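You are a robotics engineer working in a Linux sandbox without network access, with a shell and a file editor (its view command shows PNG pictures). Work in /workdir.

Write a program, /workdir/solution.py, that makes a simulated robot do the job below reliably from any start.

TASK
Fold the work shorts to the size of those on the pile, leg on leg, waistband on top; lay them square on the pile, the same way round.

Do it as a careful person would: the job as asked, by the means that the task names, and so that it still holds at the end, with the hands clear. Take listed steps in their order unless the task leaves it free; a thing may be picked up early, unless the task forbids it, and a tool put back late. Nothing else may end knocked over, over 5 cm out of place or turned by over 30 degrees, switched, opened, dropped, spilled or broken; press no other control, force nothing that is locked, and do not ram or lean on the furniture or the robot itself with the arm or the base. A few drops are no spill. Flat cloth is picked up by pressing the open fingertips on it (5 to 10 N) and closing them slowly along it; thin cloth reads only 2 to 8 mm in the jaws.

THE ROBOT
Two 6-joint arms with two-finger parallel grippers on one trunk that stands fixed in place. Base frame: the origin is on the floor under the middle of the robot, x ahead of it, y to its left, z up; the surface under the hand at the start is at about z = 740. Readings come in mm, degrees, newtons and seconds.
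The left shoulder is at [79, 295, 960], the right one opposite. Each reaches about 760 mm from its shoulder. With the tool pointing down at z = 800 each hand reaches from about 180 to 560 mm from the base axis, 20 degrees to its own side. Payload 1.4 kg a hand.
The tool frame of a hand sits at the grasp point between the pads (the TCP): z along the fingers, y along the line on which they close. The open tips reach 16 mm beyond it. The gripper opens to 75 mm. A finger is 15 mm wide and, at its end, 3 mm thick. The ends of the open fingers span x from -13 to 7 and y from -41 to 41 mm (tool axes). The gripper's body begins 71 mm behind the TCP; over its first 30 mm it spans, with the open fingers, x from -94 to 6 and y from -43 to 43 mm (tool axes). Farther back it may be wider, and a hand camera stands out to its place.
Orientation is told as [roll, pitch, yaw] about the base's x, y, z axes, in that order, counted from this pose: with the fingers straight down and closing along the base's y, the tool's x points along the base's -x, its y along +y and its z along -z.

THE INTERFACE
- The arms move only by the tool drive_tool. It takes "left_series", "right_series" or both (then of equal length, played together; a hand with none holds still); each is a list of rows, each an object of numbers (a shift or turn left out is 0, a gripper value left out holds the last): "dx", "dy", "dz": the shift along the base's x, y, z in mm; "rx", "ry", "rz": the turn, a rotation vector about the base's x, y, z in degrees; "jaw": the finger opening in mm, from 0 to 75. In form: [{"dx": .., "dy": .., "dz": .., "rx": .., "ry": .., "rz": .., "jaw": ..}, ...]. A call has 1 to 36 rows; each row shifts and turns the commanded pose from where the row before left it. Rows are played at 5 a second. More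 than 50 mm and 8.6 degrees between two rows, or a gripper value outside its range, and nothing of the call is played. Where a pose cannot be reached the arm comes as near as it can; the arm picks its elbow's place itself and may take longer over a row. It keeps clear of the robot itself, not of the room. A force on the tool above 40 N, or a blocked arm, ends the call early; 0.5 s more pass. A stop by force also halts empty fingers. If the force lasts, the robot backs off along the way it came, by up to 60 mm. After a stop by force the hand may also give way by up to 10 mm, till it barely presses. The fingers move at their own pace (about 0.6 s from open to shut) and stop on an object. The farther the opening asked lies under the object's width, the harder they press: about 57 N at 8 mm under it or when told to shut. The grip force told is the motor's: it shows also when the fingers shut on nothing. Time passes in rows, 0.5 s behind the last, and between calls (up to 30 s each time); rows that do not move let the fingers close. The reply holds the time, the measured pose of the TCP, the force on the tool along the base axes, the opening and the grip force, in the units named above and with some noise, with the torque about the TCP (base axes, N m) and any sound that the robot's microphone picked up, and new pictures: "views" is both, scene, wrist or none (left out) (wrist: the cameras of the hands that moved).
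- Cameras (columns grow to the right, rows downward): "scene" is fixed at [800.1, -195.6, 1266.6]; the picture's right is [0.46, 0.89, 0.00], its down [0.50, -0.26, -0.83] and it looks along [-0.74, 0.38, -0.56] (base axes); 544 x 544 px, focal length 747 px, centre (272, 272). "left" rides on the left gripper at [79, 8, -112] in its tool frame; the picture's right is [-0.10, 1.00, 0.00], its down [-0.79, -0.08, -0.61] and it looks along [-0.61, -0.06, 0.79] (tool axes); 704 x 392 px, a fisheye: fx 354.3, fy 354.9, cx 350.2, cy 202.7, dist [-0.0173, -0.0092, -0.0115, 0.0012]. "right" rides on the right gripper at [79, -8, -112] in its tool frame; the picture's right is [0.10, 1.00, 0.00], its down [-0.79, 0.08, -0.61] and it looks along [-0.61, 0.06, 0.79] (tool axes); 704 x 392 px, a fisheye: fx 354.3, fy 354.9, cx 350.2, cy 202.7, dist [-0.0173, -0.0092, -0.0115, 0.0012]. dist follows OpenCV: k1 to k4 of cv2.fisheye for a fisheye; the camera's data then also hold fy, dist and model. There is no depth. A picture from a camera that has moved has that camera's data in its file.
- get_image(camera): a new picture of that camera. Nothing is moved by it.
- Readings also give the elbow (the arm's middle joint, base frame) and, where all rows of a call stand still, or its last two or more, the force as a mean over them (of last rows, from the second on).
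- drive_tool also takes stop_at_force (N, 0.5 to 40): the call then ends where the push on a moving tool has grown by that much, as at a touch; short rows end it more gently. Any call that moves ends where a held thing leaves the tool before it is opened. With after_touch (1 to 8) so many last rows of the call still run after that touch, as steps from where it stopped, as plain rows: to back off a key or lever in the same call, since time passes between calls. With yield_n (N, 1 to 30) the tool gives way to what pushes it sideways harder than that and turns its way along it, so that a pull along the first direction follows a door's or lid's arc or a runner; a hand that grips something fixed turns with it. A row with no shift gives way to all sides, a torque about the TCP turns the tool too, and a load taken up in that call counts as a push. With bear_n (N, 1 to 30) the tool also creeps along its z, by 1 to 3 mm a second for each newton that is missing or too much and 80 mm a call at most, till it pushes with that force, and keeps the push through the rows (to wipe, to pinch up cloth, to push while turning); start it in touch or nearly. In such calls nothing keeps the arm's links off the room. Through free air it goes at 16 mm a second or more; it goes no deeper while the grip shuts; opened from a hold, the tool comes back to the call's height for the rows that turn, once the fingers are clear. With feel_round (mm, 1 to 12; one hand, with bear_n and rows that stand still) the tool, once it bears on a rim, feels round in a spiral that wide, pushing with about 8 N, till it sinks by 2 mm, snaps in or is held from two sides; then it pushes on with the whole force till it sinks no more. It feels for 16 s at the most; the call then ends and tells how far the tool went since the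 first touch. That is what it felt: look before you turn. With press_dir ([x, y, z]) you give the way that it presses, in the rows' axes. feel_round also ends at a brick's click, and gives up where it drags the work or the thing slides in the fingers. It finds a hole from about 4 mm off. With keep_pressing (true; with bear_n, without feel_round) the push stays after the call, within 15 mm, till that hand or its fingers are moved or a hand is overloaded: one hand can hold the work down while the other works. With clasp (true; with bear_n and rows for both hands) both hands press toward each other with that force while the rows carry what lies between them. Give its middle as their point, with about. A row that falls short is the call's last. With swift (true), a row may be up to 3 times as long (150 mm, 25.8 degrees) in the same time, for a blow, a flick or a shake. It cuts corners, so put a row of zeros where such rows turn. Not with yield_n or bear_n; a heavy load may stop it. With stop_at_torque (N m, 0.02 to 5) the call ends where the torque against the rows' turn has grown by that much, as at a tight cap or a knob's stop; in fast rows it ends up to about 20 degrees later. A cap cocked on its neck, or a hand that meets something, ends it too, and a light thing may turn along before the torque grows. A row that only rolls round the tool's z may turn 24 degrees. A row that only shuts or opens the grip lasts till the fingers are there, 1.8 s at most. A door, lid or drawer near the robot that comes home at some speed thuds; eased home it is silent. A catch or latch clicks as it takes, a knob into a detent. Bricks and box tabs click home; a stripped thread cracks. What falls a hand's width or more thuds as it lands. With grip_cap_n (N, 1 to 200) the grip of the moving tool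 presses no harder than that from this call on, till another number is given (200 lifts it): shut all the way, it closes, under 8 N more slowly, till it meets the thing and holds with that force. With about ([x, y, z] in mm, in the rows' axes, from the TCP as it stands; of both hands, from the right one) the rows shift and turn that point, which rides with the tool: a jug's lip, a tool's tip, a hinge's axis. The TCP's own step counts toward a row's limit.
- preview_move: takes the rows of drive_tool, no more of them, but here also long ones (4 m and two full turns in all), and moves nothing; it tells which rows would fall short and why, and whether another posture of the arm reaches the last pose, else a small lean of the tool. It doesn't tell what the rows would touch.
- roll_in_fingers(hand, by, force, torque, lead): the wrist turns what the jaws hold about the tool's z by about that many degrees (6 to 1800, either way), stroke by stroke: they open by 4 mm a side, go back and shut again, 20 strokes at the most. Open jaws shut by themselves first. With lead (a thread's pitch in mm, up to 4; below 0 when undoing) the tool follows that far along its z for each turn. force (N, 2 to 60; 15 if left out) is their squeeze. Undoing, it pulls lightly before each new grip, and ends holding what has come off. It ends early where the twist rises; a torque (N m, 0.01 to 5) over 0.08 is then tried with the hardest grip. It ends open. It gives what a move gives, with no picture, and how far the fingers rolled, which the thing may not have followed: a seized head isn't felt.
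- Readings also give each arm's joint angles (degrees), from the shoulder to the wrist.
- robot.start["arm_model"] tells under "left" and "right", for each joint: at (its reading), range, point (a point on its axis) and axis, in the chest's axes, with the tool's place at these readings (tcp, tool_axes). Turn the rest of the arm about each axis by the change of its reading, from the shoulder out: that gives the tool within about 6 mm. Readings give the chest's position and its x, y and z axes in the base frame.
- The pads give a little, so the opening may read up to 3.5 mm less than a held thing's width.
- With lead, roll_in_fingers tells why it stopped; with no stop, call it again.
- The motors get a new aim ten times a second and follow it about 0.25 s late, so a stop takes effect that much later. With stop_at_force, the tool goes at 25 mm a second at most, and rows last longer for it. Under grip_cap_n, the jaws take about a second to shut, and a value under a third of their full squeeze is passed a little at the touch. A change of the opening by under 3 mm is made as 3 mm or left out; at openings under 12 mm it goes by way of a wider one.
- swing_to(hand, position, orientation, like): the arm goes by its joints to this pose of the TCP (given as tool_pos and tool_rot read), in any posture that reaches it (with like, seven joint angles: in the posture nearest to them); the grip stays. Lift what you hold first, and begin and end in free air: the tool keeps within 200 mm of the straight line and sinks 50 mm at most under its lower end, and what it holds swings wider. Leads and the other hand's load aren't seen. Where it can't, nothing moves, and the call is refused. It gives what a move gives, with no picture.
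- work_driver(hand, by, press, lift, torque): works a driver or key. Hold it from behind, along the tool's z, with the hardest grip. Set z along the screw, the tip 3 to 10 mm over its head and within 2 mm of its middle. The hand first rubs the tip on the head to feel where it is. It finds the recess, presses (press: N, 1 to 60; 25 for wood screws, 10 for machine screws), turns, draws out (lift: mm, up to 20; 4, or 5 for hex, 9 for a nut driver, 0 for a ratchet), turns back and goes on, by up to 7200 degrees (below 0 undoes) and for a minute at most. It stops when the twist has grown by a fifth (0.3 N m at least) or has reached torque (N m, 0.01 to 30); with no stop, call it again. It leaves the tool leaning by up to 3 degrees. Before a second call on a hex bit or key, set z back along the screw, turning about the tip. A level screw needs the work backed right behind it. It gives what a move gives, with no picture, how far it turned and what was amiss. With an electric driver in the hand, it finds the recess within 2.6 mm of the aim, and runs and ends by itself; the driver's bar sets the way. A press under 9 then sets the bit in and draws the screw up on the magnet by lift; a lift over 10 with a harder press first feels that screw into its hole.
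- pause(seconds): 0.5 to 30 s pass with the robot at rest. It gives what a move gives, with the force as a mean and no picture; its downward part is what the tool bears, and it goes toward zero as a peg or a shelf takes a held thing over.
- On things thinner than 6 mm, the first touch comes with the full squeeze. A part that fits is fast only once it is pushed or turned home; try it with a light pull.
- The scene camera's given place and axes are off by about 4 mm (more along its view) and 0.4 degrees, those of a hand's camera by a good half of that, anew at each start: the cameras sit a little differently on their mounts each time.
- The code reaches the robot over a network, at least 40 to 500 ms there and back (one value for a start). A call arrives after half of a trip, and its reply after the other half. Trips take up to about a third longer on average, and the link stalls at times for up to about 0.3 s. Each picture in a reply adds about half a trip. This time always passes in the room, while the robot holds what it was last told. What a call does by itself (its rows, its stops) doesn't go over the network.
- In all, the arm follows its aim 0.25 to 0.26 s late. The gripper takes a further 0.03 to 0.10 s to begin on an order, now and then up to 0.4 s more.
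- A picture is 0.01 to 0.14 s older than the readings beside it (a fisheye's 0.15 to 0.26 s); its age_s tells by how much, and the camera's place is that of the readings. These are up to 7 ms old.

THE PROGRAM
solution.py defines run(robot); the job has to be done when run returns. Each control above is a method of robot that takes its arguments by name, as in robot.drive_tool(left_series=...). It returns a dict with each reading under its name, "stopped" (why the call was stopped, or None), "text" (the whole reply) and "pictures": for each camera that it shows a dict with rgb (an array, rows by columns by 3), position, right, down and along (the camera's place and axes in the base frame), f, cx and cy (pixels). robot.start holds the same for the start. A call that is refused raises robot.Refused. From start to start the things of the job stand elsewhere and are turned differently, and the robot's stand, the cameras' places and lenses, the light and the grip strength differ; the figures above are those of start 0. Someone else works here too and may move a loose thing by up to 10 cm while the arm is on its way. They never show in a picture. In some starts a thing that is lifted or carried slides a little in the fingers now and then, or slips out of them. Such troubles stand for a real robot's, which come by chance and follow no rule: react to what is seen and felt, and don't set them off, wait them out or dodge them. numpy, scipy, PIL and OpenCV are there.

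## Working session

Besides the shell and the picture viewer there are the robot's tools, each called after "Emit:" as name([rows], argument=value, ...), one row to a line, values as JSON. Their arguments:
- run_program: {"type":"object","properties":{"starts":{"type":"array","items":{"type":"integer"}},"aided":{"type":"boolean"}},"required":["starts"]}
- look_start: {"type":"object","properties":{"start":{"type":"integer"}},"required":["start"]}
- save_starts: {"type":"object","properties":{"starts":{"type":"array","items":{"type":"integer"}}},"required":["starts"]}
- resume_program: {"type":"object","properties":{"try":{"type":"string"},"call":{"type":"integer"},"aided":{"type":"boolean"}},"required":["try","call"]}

Start 0 reads:
t: 0.0
left_tool_pos: [333.4, 213.3, 951.7]
left_tool_rot: [0.4, -0.4, -0.3]
left_contact_force: [-0.1, -0.1, -0.2]
left_ft_torque: [0.01, 0.0, 0.02]
left_width: 75.1
left_finger_force: 0.0
left_joint angles: [15.6, 12.5, 0.0, 97.1, 70.2, 90.5, 15.2]
left_elbow: [133.9, 279.0, 1218.1]
right_tool_pos: [263.6, -67.4, 992.1]
right_tool_rot: [0.2, -0.2, 0.8]
right_contact_force: [-0.8, 0.1, -0.9]
right_ft_torque: [-0.02, 0.05, 0.0]
right_width: 75.1
right_finger_force: 0.1
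right_joint angles: [43.2, 14.7, 0.0, 85.1, 79.9, 89.9, 42.5]
right_elbow: [124.0, -239.8, 1215.0]
chest position: [0.1, 0.2, 960.0]
chest axes: [[1.0, 0.0004, 0.0], [-0.0004, 1.0, 0.0], [0.0, 0.0, 1.0]]
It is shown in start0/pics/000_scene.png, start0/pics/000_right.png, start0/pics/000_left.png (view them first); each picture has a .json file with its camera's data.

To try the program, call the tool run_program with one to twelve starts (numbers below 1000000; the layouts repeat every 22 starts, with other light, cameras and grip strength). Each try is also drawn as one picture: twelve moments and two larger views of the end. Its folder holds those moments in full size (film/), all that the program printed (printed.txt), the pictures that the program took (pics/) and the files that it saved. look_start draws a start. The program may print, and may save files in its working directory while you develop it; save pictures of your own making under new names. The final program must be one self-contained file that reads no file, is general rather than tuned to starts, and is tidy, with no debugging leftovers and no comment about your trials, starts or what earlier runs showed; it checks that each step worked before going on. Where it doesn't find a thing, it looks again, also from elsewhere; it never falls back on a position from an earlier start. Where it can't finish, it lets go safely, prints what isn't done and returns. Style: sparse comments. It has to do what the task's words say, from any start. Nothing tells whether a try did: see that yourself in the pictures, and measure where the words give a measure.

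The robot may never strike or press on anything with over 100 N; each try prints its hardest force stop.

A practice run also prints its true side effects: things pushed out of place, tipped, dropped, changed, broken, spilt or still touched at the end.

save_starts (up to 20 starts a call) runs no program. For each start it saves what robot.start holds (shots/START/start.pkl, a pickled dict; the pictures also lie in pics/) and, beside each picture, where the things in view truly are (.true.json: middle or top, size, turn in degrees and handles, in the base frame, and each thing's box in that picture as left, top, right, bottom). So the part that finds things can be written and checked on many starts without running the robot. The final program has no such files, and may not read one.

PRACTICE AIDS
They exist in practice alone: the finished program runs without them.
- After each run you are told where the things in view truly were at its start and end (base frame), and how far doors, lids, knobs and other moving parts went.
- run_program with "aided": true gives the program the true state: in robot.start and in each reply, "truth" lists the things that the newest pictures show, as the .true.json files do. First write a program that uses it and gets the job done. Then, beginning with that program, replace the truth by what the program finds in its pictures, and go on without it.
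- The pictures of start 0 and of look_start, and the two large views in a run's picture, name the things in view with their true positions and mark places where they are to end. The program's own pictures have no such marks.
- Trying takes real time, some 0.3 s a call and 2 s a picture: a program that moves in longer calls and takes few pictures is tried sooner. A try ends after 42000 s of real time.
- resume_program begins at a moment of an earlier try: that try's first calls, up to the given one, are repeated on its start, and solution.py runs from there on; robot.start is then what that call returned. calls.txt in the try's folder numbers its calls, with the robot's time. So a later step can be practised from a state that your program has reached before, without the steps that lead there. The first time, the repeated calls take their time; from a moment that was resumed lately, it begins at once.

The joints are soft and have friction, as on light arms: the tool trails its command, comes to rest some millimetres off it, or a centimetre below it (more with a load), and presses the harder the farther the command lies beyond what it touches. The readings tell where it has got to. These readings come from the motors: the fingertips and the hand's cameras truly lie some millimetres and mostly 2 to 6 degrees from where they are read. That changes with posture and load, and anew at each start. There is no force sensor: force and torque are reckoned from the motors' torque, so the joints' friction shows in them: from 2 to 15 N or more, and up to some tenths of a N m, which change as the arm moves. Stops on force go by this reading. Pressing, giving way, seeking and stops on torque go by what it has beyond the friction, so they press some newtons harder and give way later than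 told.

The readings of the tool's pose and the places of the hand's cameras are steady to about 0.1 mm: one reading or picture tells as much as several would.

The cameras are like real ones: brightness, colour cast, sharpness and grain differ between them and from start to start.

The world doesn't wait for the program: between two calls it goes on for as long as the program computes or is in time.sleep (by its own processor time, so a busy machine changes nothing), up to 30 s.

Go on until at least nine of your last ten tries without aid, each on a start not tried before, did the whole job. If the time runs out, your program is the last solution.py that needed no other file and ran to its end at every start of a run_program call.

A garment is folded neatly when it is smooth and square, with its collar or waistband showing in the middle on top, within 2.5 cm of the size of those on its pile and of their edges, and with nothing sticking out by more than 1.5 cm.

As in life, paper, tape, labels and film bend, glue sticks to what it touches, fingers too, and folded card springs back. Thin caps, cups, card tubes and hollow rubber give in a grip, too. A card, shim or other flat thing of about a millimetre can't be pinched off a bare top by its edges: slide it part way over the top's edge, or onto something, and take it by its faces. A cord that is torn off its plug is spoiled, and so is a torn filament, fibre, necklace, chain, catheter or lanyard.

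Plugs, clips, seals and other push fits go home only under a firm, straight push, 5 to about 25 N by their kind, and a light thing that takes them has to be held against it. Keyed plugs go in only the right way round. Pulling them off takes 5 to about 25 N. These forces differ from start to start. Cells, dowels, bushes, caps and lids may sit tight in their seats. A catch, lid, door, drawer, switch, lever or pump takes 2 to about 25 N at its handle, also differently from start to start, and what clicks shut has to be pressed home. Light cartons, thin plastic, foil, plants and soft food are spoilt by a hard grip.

```bash
cd /workdir; ls -laR . | head -50; cat start0/pics/*.json; nproc; free -g; python3 -c "import cv2, scipy, numpy; print(cv2.__version__, scipy.__version__, numpy.__version__)"
```

```text
.:
total 16
drwxr-xr-x  4 agent agent 4096 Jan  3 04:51 .
drwxr-xr-x 22 root  root  4096 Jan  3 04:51 ..
drwxr-xr-x  2 agent agent 4096 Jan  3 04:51 pics
drwxr-xr-x  3 agent agent 4096 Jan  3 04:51 start0

./pics:
total 8
drwxr-xr-x 2 agent agent 4096 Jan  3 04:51 .
drwxr-xr-x 4 agent agent 4096 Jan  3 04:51 ..

./start0:
total 12
drwxr-xr-x 3 agent agent 4096 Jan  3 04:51 .
drwxr-xr-x 4 agent agent 4096 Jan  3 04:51 ..
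drwxr-xr-x 2 agent agent 4096 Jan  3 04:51 pics

./start0/pics:
total 1108
drwxr-xr-x 2 agent agent   4096 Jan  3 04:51 .
drwxr-xr-x 3 agent agent   4096 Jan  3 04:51 ..
-rw-r--r-- 1 agent agent    274 Jan  1  1970 000_left.json
-rw-r--r-- 1 agent agent 342362 Jan  1  1970 000_left.png
-rw-r--r-- 1 agent agent    273 Jan  1  1970 000_right.json
-rw-r--r-- 1 agent agent 349352 Jan  1  1970 000_right.png
-rw-r--r-- 1 agent agent    196 Jan  1  1970 000_scene.json
-rw-r--r-- 1 agent agent 414558 Jan  1  1970 000_scene.png
{"position": [251.4, 221.6, 1062.8], "right": [0.1034, 0.9946, 0.0075], "down": [0.7821, -0.0861, 0.6172], "along": [0.6146, -0.058, -0.7868], "f": 354.3, "cx": 350.2, "cy": 202.7, "fy": 354.9, "dist": [-0.0173, -0.0092, -0.0115, 0.0012], "model": "fisheye", "age_s": 0.196}{"position": [183.9, -76.7, 1104.5], "right": [-0.1111, 0.9938, 0.0034], "down": [0.7842, 0.0856, 0.6147], "along": [0.6105, 0.071, -0.7888], "f": 354.3, "cx": 350.2, "cy": 202.7, "fy": 354.9, "dist": [-0.0173, -0.0092, -0.0115, 0.0012], "model": "fisheye", "age_s": 0.231}{"position": [800.1, -195.6, 1266.6], "right": [0.4592, 0.8883, 0.0], "down": [0.4956, -0.2562, -0.8299], "along": [-0.7373, 0.3811, -0.5579], "f": 747.3, "cx": 272.0, "cy": 272.0, "age_s": 0.061}2
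               total        used        free      shared  buff/cache   available
Mem:               3           0           3           0           0           3
Swap:              0           0           0
4.12.0 1.16.1 2.3.5
```

View /workdir/start0/pics/000_scene.png

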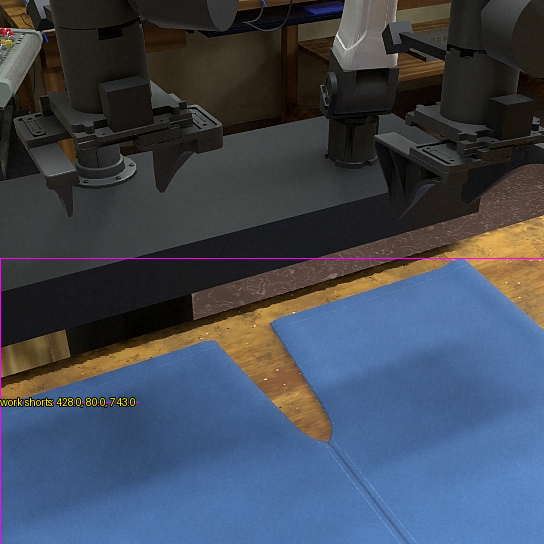

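View /workdir/start0/pics/000_right.png

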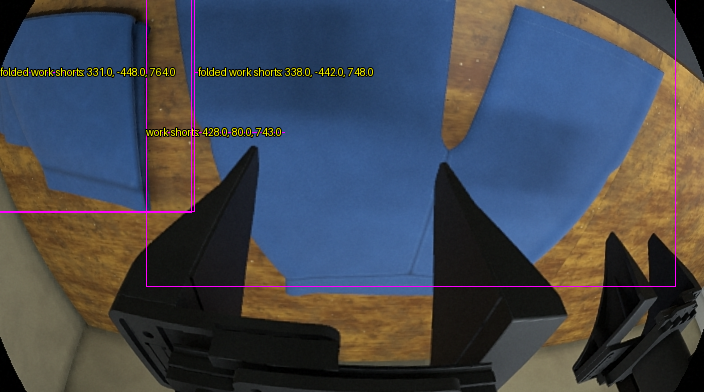

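View /workdir/start0/pics/000_left.png

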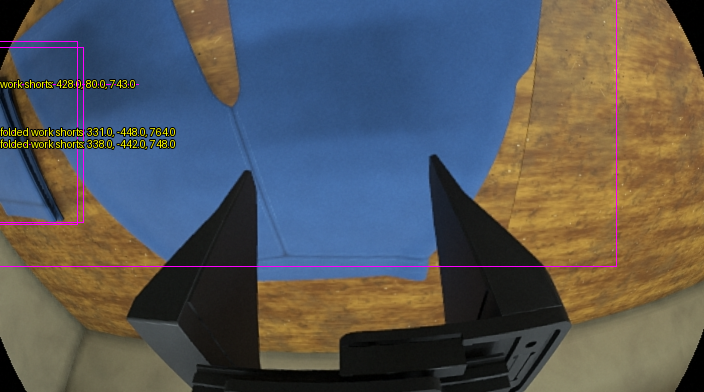

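Emit:
save_starts(starts=[0,1,2,3,4,5,6,7,8,9,10,11])

```text
shots/0: start.pkl, pics/000_scene.true.json, pics/000_right.true.json, pics/000_left.true.json
shots/1: start.pkl, pics/000_scene.true.json, pics/000_right.true.json, pics/000_left.true.json
shots/2: start.pkl, pics/000_scene.true.json, pics/000_right.true.json, pics/000_left.true.json
shots/3: start.pkl, pics/000_scene.true.json, pics/000_right.true.json, pics/000_left.true.json
shots/4: start.pkl, pics/000_scene.true.json, pics/000_right.true.json, pics/000_left.true.json
shots/5: start.pkl, pics/000_scene.true.json, pics/000_right.true.json, pics/000_left.true.json
shots/6: start.pkl, pics/000_scene.true.json, pics/000_right.true.json, pics/000_left.true.json
shots/7: start.pkl, pics/000_scene.true.json, pics/000_right.true.json, pics/000_left.true.json
shots/8: start.pkl, pics/000_scene.true.json, pics/000_right.true.json, pics/000_left.true.json
shots/9: start.pkl, pics/000_scene.true.json, pics/000_right.true.json, pics/000_left.true.json
shots/10: start.pkl, pics/000_scene.true.json, pics/000_right.true.json, pics/000_left.true.json
shots/11: start.pkl, pics/000_scene.true.json, pics/000_right.true.json, pics/000_left.true.json
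```

```bash
cd /workdir; ls shots/0/pics; cat shots/0/pics/000_right.true.json; echo; python3 -c "
import pickle
d=pickle.load(open('shots/0/start.pkl','rb'))
for k,v in d.items():
    if k!='pictures': print(k, ':', v)
print({k:{a:(b if a!='rgb' else b.shape) for a,b in v.items()} for k,v in d['pictures'].items()})
"

```

```text
000_left.json
000_left.png
000_left.true.json
000_right.json
000_right.png
000_right.true.json
000_scene.json
000_scene.png
000_scene.true.json
{"time_s": 0.0, "things": [{"name": "work shorts", "centre": [428.0, 80.0, 743.0], "corners": [[190.0, 397.0, 747.0], [190.0, -237.0, 746.0], [670.0, -118.0, 747.0], [669.0, 275.0, 751.0]], "top_z": 758.0, "own_corners": [[190.0, 397.0, 747.0], [190.0, -237.0, 746.0], [670.0, -118.0, 747.0], [669.0, 275.0, 751.0]], "lies_open": 1.0, "neck": [670.0, 80.0, 742.0], "box": [146, -24, 675, 286]}, {"name": "folded work shorts", "centre": [331.0, -448.0, 764.0], "size": [317.0, 278.0, 16.0], "yaw": -99.0, "tilt": 0, "foot_top_z": [756.0, 772.0], "box": [-28, -69, 191, 212]}, {"name": "folded work shorts", "centre": [338.0, -442.0, 748.0], "size": [317.0, 278.0, 16.0], "yaw": -102.0, "tilt": 0, "foot_top_z": [740.0, 756.0], "box": [-24, -67, 194, 211]}]}
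stopped : None
text : t: 0.0
left_tool_pos: [333.4, 213.3, 951.7]
left_tool_rot: [0.4, -0.4, -0.3]
left_contact_force: [-0.1, -0.1, -0.2]
left_ft_torque: [0.01, 0.0, 0.02]
left_width: 75.1
left_finger_force: 0.0
left_joint angles: [15.6, 12.5, 0.0, 97.1, 70.2, 90.5, 15.2]
left_elbow: [133.9, 279.0, 1218.1]
right_tool_pos: [263.6, -67.4, 992.1]
right_tool_rot: [0.2, -0.2, 0.8]
right_contact_force: [-0.8, 0.1, -0.9]
right_ft_torque: [-0.02, 0.05, 0.0]
right_width: 75.1
right_finger_force: 0.1
right_joint angles: [43.2, 14.7, 0.0, 85.1, 79.9, 89.9, 42.5]
right_elbow: [124.0, -239.8, 1215.0]
chest position: [0.1, 0.2, 960.0]
chest axes: [[1.0, 0.0004, 0.0], [-0.0004, 1.0, 0.0], [0.0, 0.0, 1.0]]
t : 0.0
left_tool_pos : [333.4, 213.3, 951.7]
left_tool_rot : [0.4, -0.4, -0.3]
left_contact_force : [-0.1, -0.1, -0.2]
left_ft_torque : [0.01, 0.0, 0.02]
left_width : 75.1
left_finger_force : 0.0
left_joint angles : [15.6, 12.5, 0.0, 97.1, 70.2, 90.5, 15.2]
left_elbow : [133.9, 279.0, 1218.1]
right_tool_pos : [263.6, -67.4, 992.1]
right_tool_rot : [0.2, -0.2, 0.8]
right_contact_force : [-0.8, 0.1, -0.9]
right_ft_torque : [-0.02, 0.05, 0.0]
right_width : 75.1
right_finger_force : 0.1
right_joint angles : [43.2, 14.7, 0.0, 85.1, 79.9, 89.9, 42.5]
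right_elbow : [124.0, -239.8, 1215.0]
chest position : [0.1, 0.2, 960.0]
chest axes : [[1.0, 0.0004, 0.0], [-0.0004, 1.0, 0.0], [0.0, 0.0, 1.0]]
arm_model : {'left': {'at': [15.61, 12.5, 0.0, 97.05, 70.18, 90.49, 15.24], 'range': [[-148.0, 173.0], [-88.0, 118.0], [0.0, 0.0], [2.0, 175.0], [-88.0, 88.0], [2.0, 178.0], [-118.0, 118.0]], 'point': [[60.0, 300.0, -40.9], [79.3, 294.6, 0.0], [79.3, 294.6, 0.0], [134.3, 279.2, 257.7], [376.0, 211.7, 232.3], [414.4, 201.0, 158.5], [376.6, 211.9, 123.0]], 'axis': [[0.0, 0.0, -1.0], [0.269, 0.9631, 0.0], [0.0, 0.0, 0.0], [0.269, 0.9631, 0.0], [0.269, 0.9631, 0.0], [0.9631, -0.269, 0.0046], [-0.0068, -0.0071, 1.0]], 'slides': [False, False, False, False, False, False, False], 'tcp': [333.5, 213.1, -8.3], 'tool_axes': [[-1.0, 0.0064, -0.0067], [0.0064, 1.0, 0.0071], [0.0068, 0.0071, -1.0]]}, 'right': {'at': [43.21, 14.74, 0.0, 85.08, 79.9, 89.93, 42.47], 'range': [[-148.0, 173.0], [-88.0, 118.0], [0.0, 0.0], [2.0, 175.0], [-88.0, 88.0], [2.0, 178.0], [-118.0, 118.0]], 'point': [[60.0, -300.0, -40.9], [74.6, -286.3, 0.0], [74.6, -286.3, 0.0], [123.5, -240.3, 255.3], [306.9, -68.0, 272.6], [336.0, -40.7, 198.8], [307.3, -67.6, 163.3]], 'axis': [[0.0, 0.0, 1.0], [-0.6847, 0.7288, 0.0], [0.0, 0.0, 0.0], [-0.6847, 0.7288, 0.0], [-0.6847, 0.7288, 0.0], [-0.7288, -0.6847, -0.0049], [0.0027, 0.0043, -1.0]], 'slides': [False, False, False, False, False, False, False], 'tcp': [263.7, -67.6, 32.2], 'tool_axes': [[-0.9999, -0.0131, -0.0027], [-0.0131, 0.9999, 0.0042], [0.0027, 0.0043, -1.0]]}}
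{'scene': {'position': array([ 800.1, -195.6, 1266.6]), 'right': array([0.4592, 0.8883, 0.    ]), 'down': array([ 0.4956, -0.2562, -0.8299]), 'along': array([-0.7373,  0.3811, -0.5579]), 'f': 747.3, 'cx': 272.0, 'cy': 272.0, 'age_s': 0.061, 'rgb': (544, 544, 3)}, 'right': {'position': array([ 183.9,  -76.7, 1104.5]), 'right': array([-0.1111,  0.9938,  0.0034]), 'down': array([0.7842, 0.0856, 0.6147]), 'along': array([ 0.6105,  0.071 , -0.7888]), 'f': 354.3, 'cx': 350.2, 'cy': 202.7, 'fy': 354.9, 'dist': array([-0.0173, -0.0092, -0.0115,  0.0012]), 'model': 'fisheye', 'age_s': 0.231, 'rgb': (392, 704, 3)}, 'left': {'position': array([ 251.4,  221.6, 1062.8]), 'right': array([0.1034, 0.9946, 0.0075]), 'down': array([ 0.7821, -0.0861,  0.6172]), 'along': array([ 0.6146, -0.058 , -0.7868]), 'f': 354.3, 'cx': 350.2, 'cy': 202.7, 'fy': 354.9, 'dist': array([-0.0173, -0.0092, -0.0115,  0.0012]), 'model': 'fisheye', 'age_s': 0.196, 'rgb': (392, 704, 3)}}
```

```bash
cd /workdir; mkdir -p tmp; cat > mont.py <<'E'
import pickle, json, numpy as np, cv2, glob
for g in range(3):
    rows=[]
    for s in range(g*4,g*4+4):
        d=pickle.load(open(f'shots/{s}/start.pkl','rb'))
        p=d['pictures']
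        sc=cv2.resize(p['scene']['rgb'],(392,392))
        rows.append(np.hstack([sc,p['right']['rgb'],p['left']['rgb']]))
        seen={}
        for f in glob.glob(f'shots/{s}/pics/*.true.json'):
            j=json.load(open(f))
            for t in (j if isinstance(j,list) else j['things']):
                t=dict(t); t.pop('box',None); seen[json.dumps(t)]=1
        print(s,d['left_tool_pos'],d['right_tool_pos'],d['chest position'],p['scene']['position'])
        for k in seen: print('   ',k)
    cv2.imwrite(f'tmp/m{g}.png',np.vstack(rows)[:,:,::-1])
E
python3 mont.py
```

```text
0 [333.4, 213.3, 951.7] [263.6, -67.4, 992.1] [0.1, 0.2, 960.0] [ 800.1 -195.6 1266.6]
    {"name": "work shorts", "centre": [428.0, 80.0, 743.0], "corners": [[190.0, 397.0, 747.0], [190.0, -237.0, 746.0], [670.0, -118.0, 747.0], [669.0, 275.0, 751.0]], "top_z": 758.0, "own_corners": [[190.0, 397.0, 747.0], [190.0, -237.0, 746.0], [670.0, -118.0, 747.0], [669.0, 275.0, 751.0]], "lies_open": 1.0, "neck": [670.0, 80.0, 742.0]}
    {"name": "folded work shorts", "centre": [331.0, -448.0, 764.0], "size": [317.0, 278.0, 16.0], "yaw": -99.0, "tilt": 0, "foot_top_z": [756.0, 772.0]}
    {"name": "folded work shorts", "centre": [338.0, -442.0, 748.0], "size": [317.0, 278.0, 16.0], "yaw": -102.0, "tilt": 0, "foot_top_z": [740.0, 756.0]}
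1 [260.5, 87.0, 1010.2] [352.8, -174.3, 952.1] [-0.1, -0.0, 960.1] [ 746.7 -209.3 1428.4]
    {"name": "work shorts", "centre": [478.0, -70.0, 743.0], "corners": [[240.0, 247.0, 747.0], [240.0, -387.0, 746.0], [720.0, -268.0, 747.0], [719.0, 125.0, 751.0]], "top_z": 758.0, "own_corners": [[240.0, 247.0, 747.0], [240.0, -387.0, 746.0], [720.0, -268.0, 747.0], [719.0, 125.0, 751.0]], "lies_open": 1.0, "neck": [720.0, -70.0, 742.0]}
2 [257.0, 90.7, 992.1] [351.3, -177.4, 951.7] [-0.2, -0.1, 960.0] [  58.1  448.8 1285.6]
    {"name": "work shorts", "centre": [428.0, -20.0, 743.0], "corners": [[190.0, 297.0, 747.0], [190.0, -337.0, 746.0], [670.0, -218.0, 747.0], [669.0, 175.0, 751.0]], "top_z": 758.0, "own_corners": [[190.0, 297.0, 747.0], [190.0, -337.0, 746.0], [670.0, -218.0, 747.0], [669.0, 175.0, 751.0]], "lies_open": 1.0, "neck": [670.0, -20.0, 742.0]}
    {"name": "folded work shorts", "centre": [338.0, -514.0, 764.0], "size": [317.0, 278.0, 16.0], "yaw": -86.0, "tilt": 0, "foot_top_z": [756.0, 772.0]}
    {"name": "folded work shorts", "centre": [343.0, -507.0, 748.0], "size": [317.0, 278.0, 16.0], "yaw": -88.0, "tilt": 0, "foot_top_z": [740.0, 756.0]}
3 [354.8, 169.0, 951.7] [253.4, -96.2, 1017.0] [-0.1, -0.1, 960.0] [ 699.2  201.3 1430.8]
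    {"name": "work shorts", "centre": [428.0, -20.0, 743.0], "corners": [[190.0, 297.0, 747.0], [190.0, -337.0, 746.0], [670.0, -218.0, 747.0], [669.0, 175.0, 751.0]], "top_z": 758.0, "own_corners": [[190.0, 297.0, 747.0], [190.0, -337.0, 746.0], [670.0, -218.0, 747.0], [669.0, 175.0, 751.0]], "lies_open": 1.0, "neck": [670.0, -20.0, 742.0]}
4 [303.5, 141.7, 986.7] [295.2, -153.0, 1021.4] [-0.0, -0.1, 959.9] [ 794.4  134.1 1341.2]
    {"name": "work shorts", "centre": [428.0, -20.0, 743.0], "corners": [[190.0, 297.0, 747.0], [190.0, -337.0, 746.0], [670.0, -218.0, 747.0], [669.0, 175.0, 751.0]], "top_z": 758.0, "own_corners": [[190.0, 297.0, 747.0], [190.0, -337.0, 746.0], [670.0, -218.0, 747.0], [669.0, 175.0, 751.0]], "lies_open": 1.0, "neck": [670.0, -20.0, 742.0]}
5 [313.7, 111.0, 952.0] [306.5, -127.4, 952.1] [-0.1, 0.1, 960.0] [ 679.9  161.4 1438.1]
    {"name": "work shorts", "centre": [428.0, -20.0, 743.0], "corners": [[190.0, 297.0, 747.0], [190.0, -337.0, 746.0], [670.0, -218.0, 747.0], [669.0, 175.0, 751.0]], "top_z": 758.0, "own_corners": [[190.0, 297.0, 747.0], [190.0, -337.0, 746.0], [670.0, -218.0, 747.0], [669.0, 175.0, 751.0]], "lies_open": 1.0, "neck": [670.0, -20.0, 742.0]}
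    {"name": "folded work shorts", "centre": [372.0, -531.0, 764.0], "size": [317.0, 278.0, 16.0], "yaw": -76.0, "tilt": 0, "foot_top_z": [756.0, 772.0]}
    {"name": "folded work shorts", "centre": [376.0, -524.0, 748.0], "size": [317.0, 278.0, 16.0], "yaw": -78.0, "tilt": 0, "foot_top_z": [740.0, 756.0]}
6 [310.9, 246.2, 950.8] [265.5, -58.1, 982.0] [0.1, 0.1, 960.1] [ 593.8  367.3 1447.8]
    {"name": "work shorts", "centre": [428.0, 80.0, 743.0], "corners": [[190.0, 397.0, 747.0], [190.0, -237.0, 746.0], [670.0, -118.0, 747.0], [669.0, 275.0, 751.0]], "top_z": 758.0, "own_corners": [[190.0, 397.0, 747.0], [190.0, -237.0, 746.0], [670.0, -118.0, 747.0], [669.0, 275.0, 751.0]], "lies_open": 1.0, "neck": [670.0, 80.0, 742.0]}
    {"name": "folded work shorts", "centre": [320.0, -429.0, 764.0], "size": [317.0, 278.0, 16.0], "yaw": -90.0, "tilt": 0, "foot_top_z": [756.0, 772.0]}
    {"name": "folded work shorts", "centre": [326.0, -423.0, 748.0], "size": [317.0, 278.0, 16.0], "yaw": -93.0, "tilt": 0, "foot_top_z": [740.0, 756.0]}
7 [319.6, 88.4, 952.8] [358.6, -158.4, 952.3] [-0.1, -0.0, 960.1] [ 731.9 -134.4 1414.5]
    {"name": "work shorts", "centre": [428.0, -20.0, 743.0], "corners": [[190.0, 297.0, 747.0], [190.0, -337.0, 746.0], [670.0, -218.0, 747.0], [669.0, 175.0, 751.0]], "top_z": 758.0, "own_corners": [[190.0, 297.0, 747.0], [190.0, -337.0, 746.0], [670.0, -218.0, 747.0], [669.0, 175.0, 751.0]], "lies_open": 1.0, "neck": [670.0, -20.0, 742.0]}
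    {"name": "folded work shorts", "centre": [433.0, -532.0, 764.0], "size": [317.0, 278.0, 16.0], "yaw": -96.0, "tilt": 0, "foot_top_z": [756.0, 772.0]}
    {"name": "folded work shorts", "centre": [439.0, -527.0, 748.0], "size": [317.0, 278.0, 16.0], "yaw": -98.0, "tilt": 0, "foot_top_z": [740.0, 756.0]}
8 [317.4, 95.3, 952.7] [351.0, -176.4, 951.7] [0.1, -0.0, 960.1] [ 817.8  -35.7 1338.5]
    {"name": "work shorts", "centre": [428.0, -20.0, 743.0], "corners": [[190.0, 297.0, 747.0], [190.0, -337.0, 746.0], [670.0, -218.0, 747.0], [669.0, 175.0, 751.0]], "top_z": 758.0, "own_corners": [[190.0, 297.0, 747.0], [190.0, -337.0, 746.0], [670.0, -218.0, 747.0], [669.0, 175.0, 751.0]], "lies_open": 1.0, "neck": [670.0, -20.0, 742.0]}
    {"name": "folded work shorts", "centre": [372.0, -511.0, 764.0], "size": [317.0, 278.0, 16.0], "yaw": -86.0, "tilt": 0, "foot_top_z": [756.0, 772.0]}
    {"name": "folded work shorts", "centre": [378.0, -504.0, 748.0], "size": [317.0, 278.0, 16.0], "yaw": -89.0, "tilt": 0, "foot_top_z": [740.0, 756.0]}
9 [265.7, 54.3, 995.9] [353.8, -250.6, 951.8] [0.1, 0.1, 960.1] [ 832.5  -54.2 1377.8]
    {"name": "work shorts", "centre": [478.0, -70.0, 743.0], "corners": [[240.0, 247.0, 747.0], [240.0, -387.0, 746.0], [720.0, -268.0, 747.0], [719.0, 125.0, 751.0]], "top_z": 758.0, "own_corners": [[240.0, 247.0, 747.0], [240.0, -387.0, 746.0], [720.0, -268.0, 747.0], [719.0, 125.0, 751.0]], "lies_open": 1.0, "neck": [720.0, -70.0, 742.0]}
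    {"name": "folded work shorts", "centre": [437.0, -601.0, 764.0], "size": [317.0, 278.0, 16.0], "yaw": -93.0, "tilt": 0, "foot_top_z": [756.0, 772.0]}
    {"name": "folded work shorts", "centre": [443.0, -596.0, 748.0], "size": [317.0, 278.0, 16.0], "yaw": -96.0, "tilt": 0, "foot_top_z": [740.0, 756.0]}
10 [299.1, 146.3, 983.8] [307.3, -131.3, 1006.3] [-0.0, -0.0, 959.9] [ 814.4  195.8 1302.3]
    {"name": "work shorts", "centre": [428.0, -20.0, 743.0], "corners": [[190.0, 297.0, 747.0], [190.0, -337.0, 746.0], [670.0, -218.0, 747.0], [669.0, 175.0, 751.0]], "top_z": 758.0, "own_corners": [[190.0, 297.0, 747.0], [190.0, -337.0, 746.0], [670.0, -218.0, 747.0], [669.0, 175.0, 751.0]], "lies_open": 1.0, "neck": [670.0, -20.0, 742.0]}
11 [321.9, 81.6, 952.9] [323.3, -226.0, 951.4] [0.1, -0.1, 960.0] [ 112.6 -581.  1292.1]
    {"name": "work shorts", "centre": [428.0, -70.0, 743.0], "corners": [[190.0, 247.0, 747.0], [190.0, -387.0, 746.0], [670.0, -268.0, 747.0], [669.0, 125.0, 751.0]], "top_z": 758.0, "own_corners": [[190.0, 247.0, 747.0], [190.0, -387.0, 746.0], [670.0, -268.0, 747.0], [669.0, 125.0, 751.0]], "lies_open": 1.0, "neck": [670.0, -70.0, 742.0]}
    {"name": "folded work shorts", "centre": [457.0, -582.0, 764.0], "size": [317.0, 278.0, 16.0], "yaw": -79.0, "tilt": 0, "foot_top_z": [756.0, 772.0]}
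    {"name": "folded work shorts", "centre": [462.0, -575.0, 748.0], "size": [317.0, 278.0, 16.0], "yaw": -82.0, "tilt": 0, "foot_top_z": [740.0, 756.0]}
```

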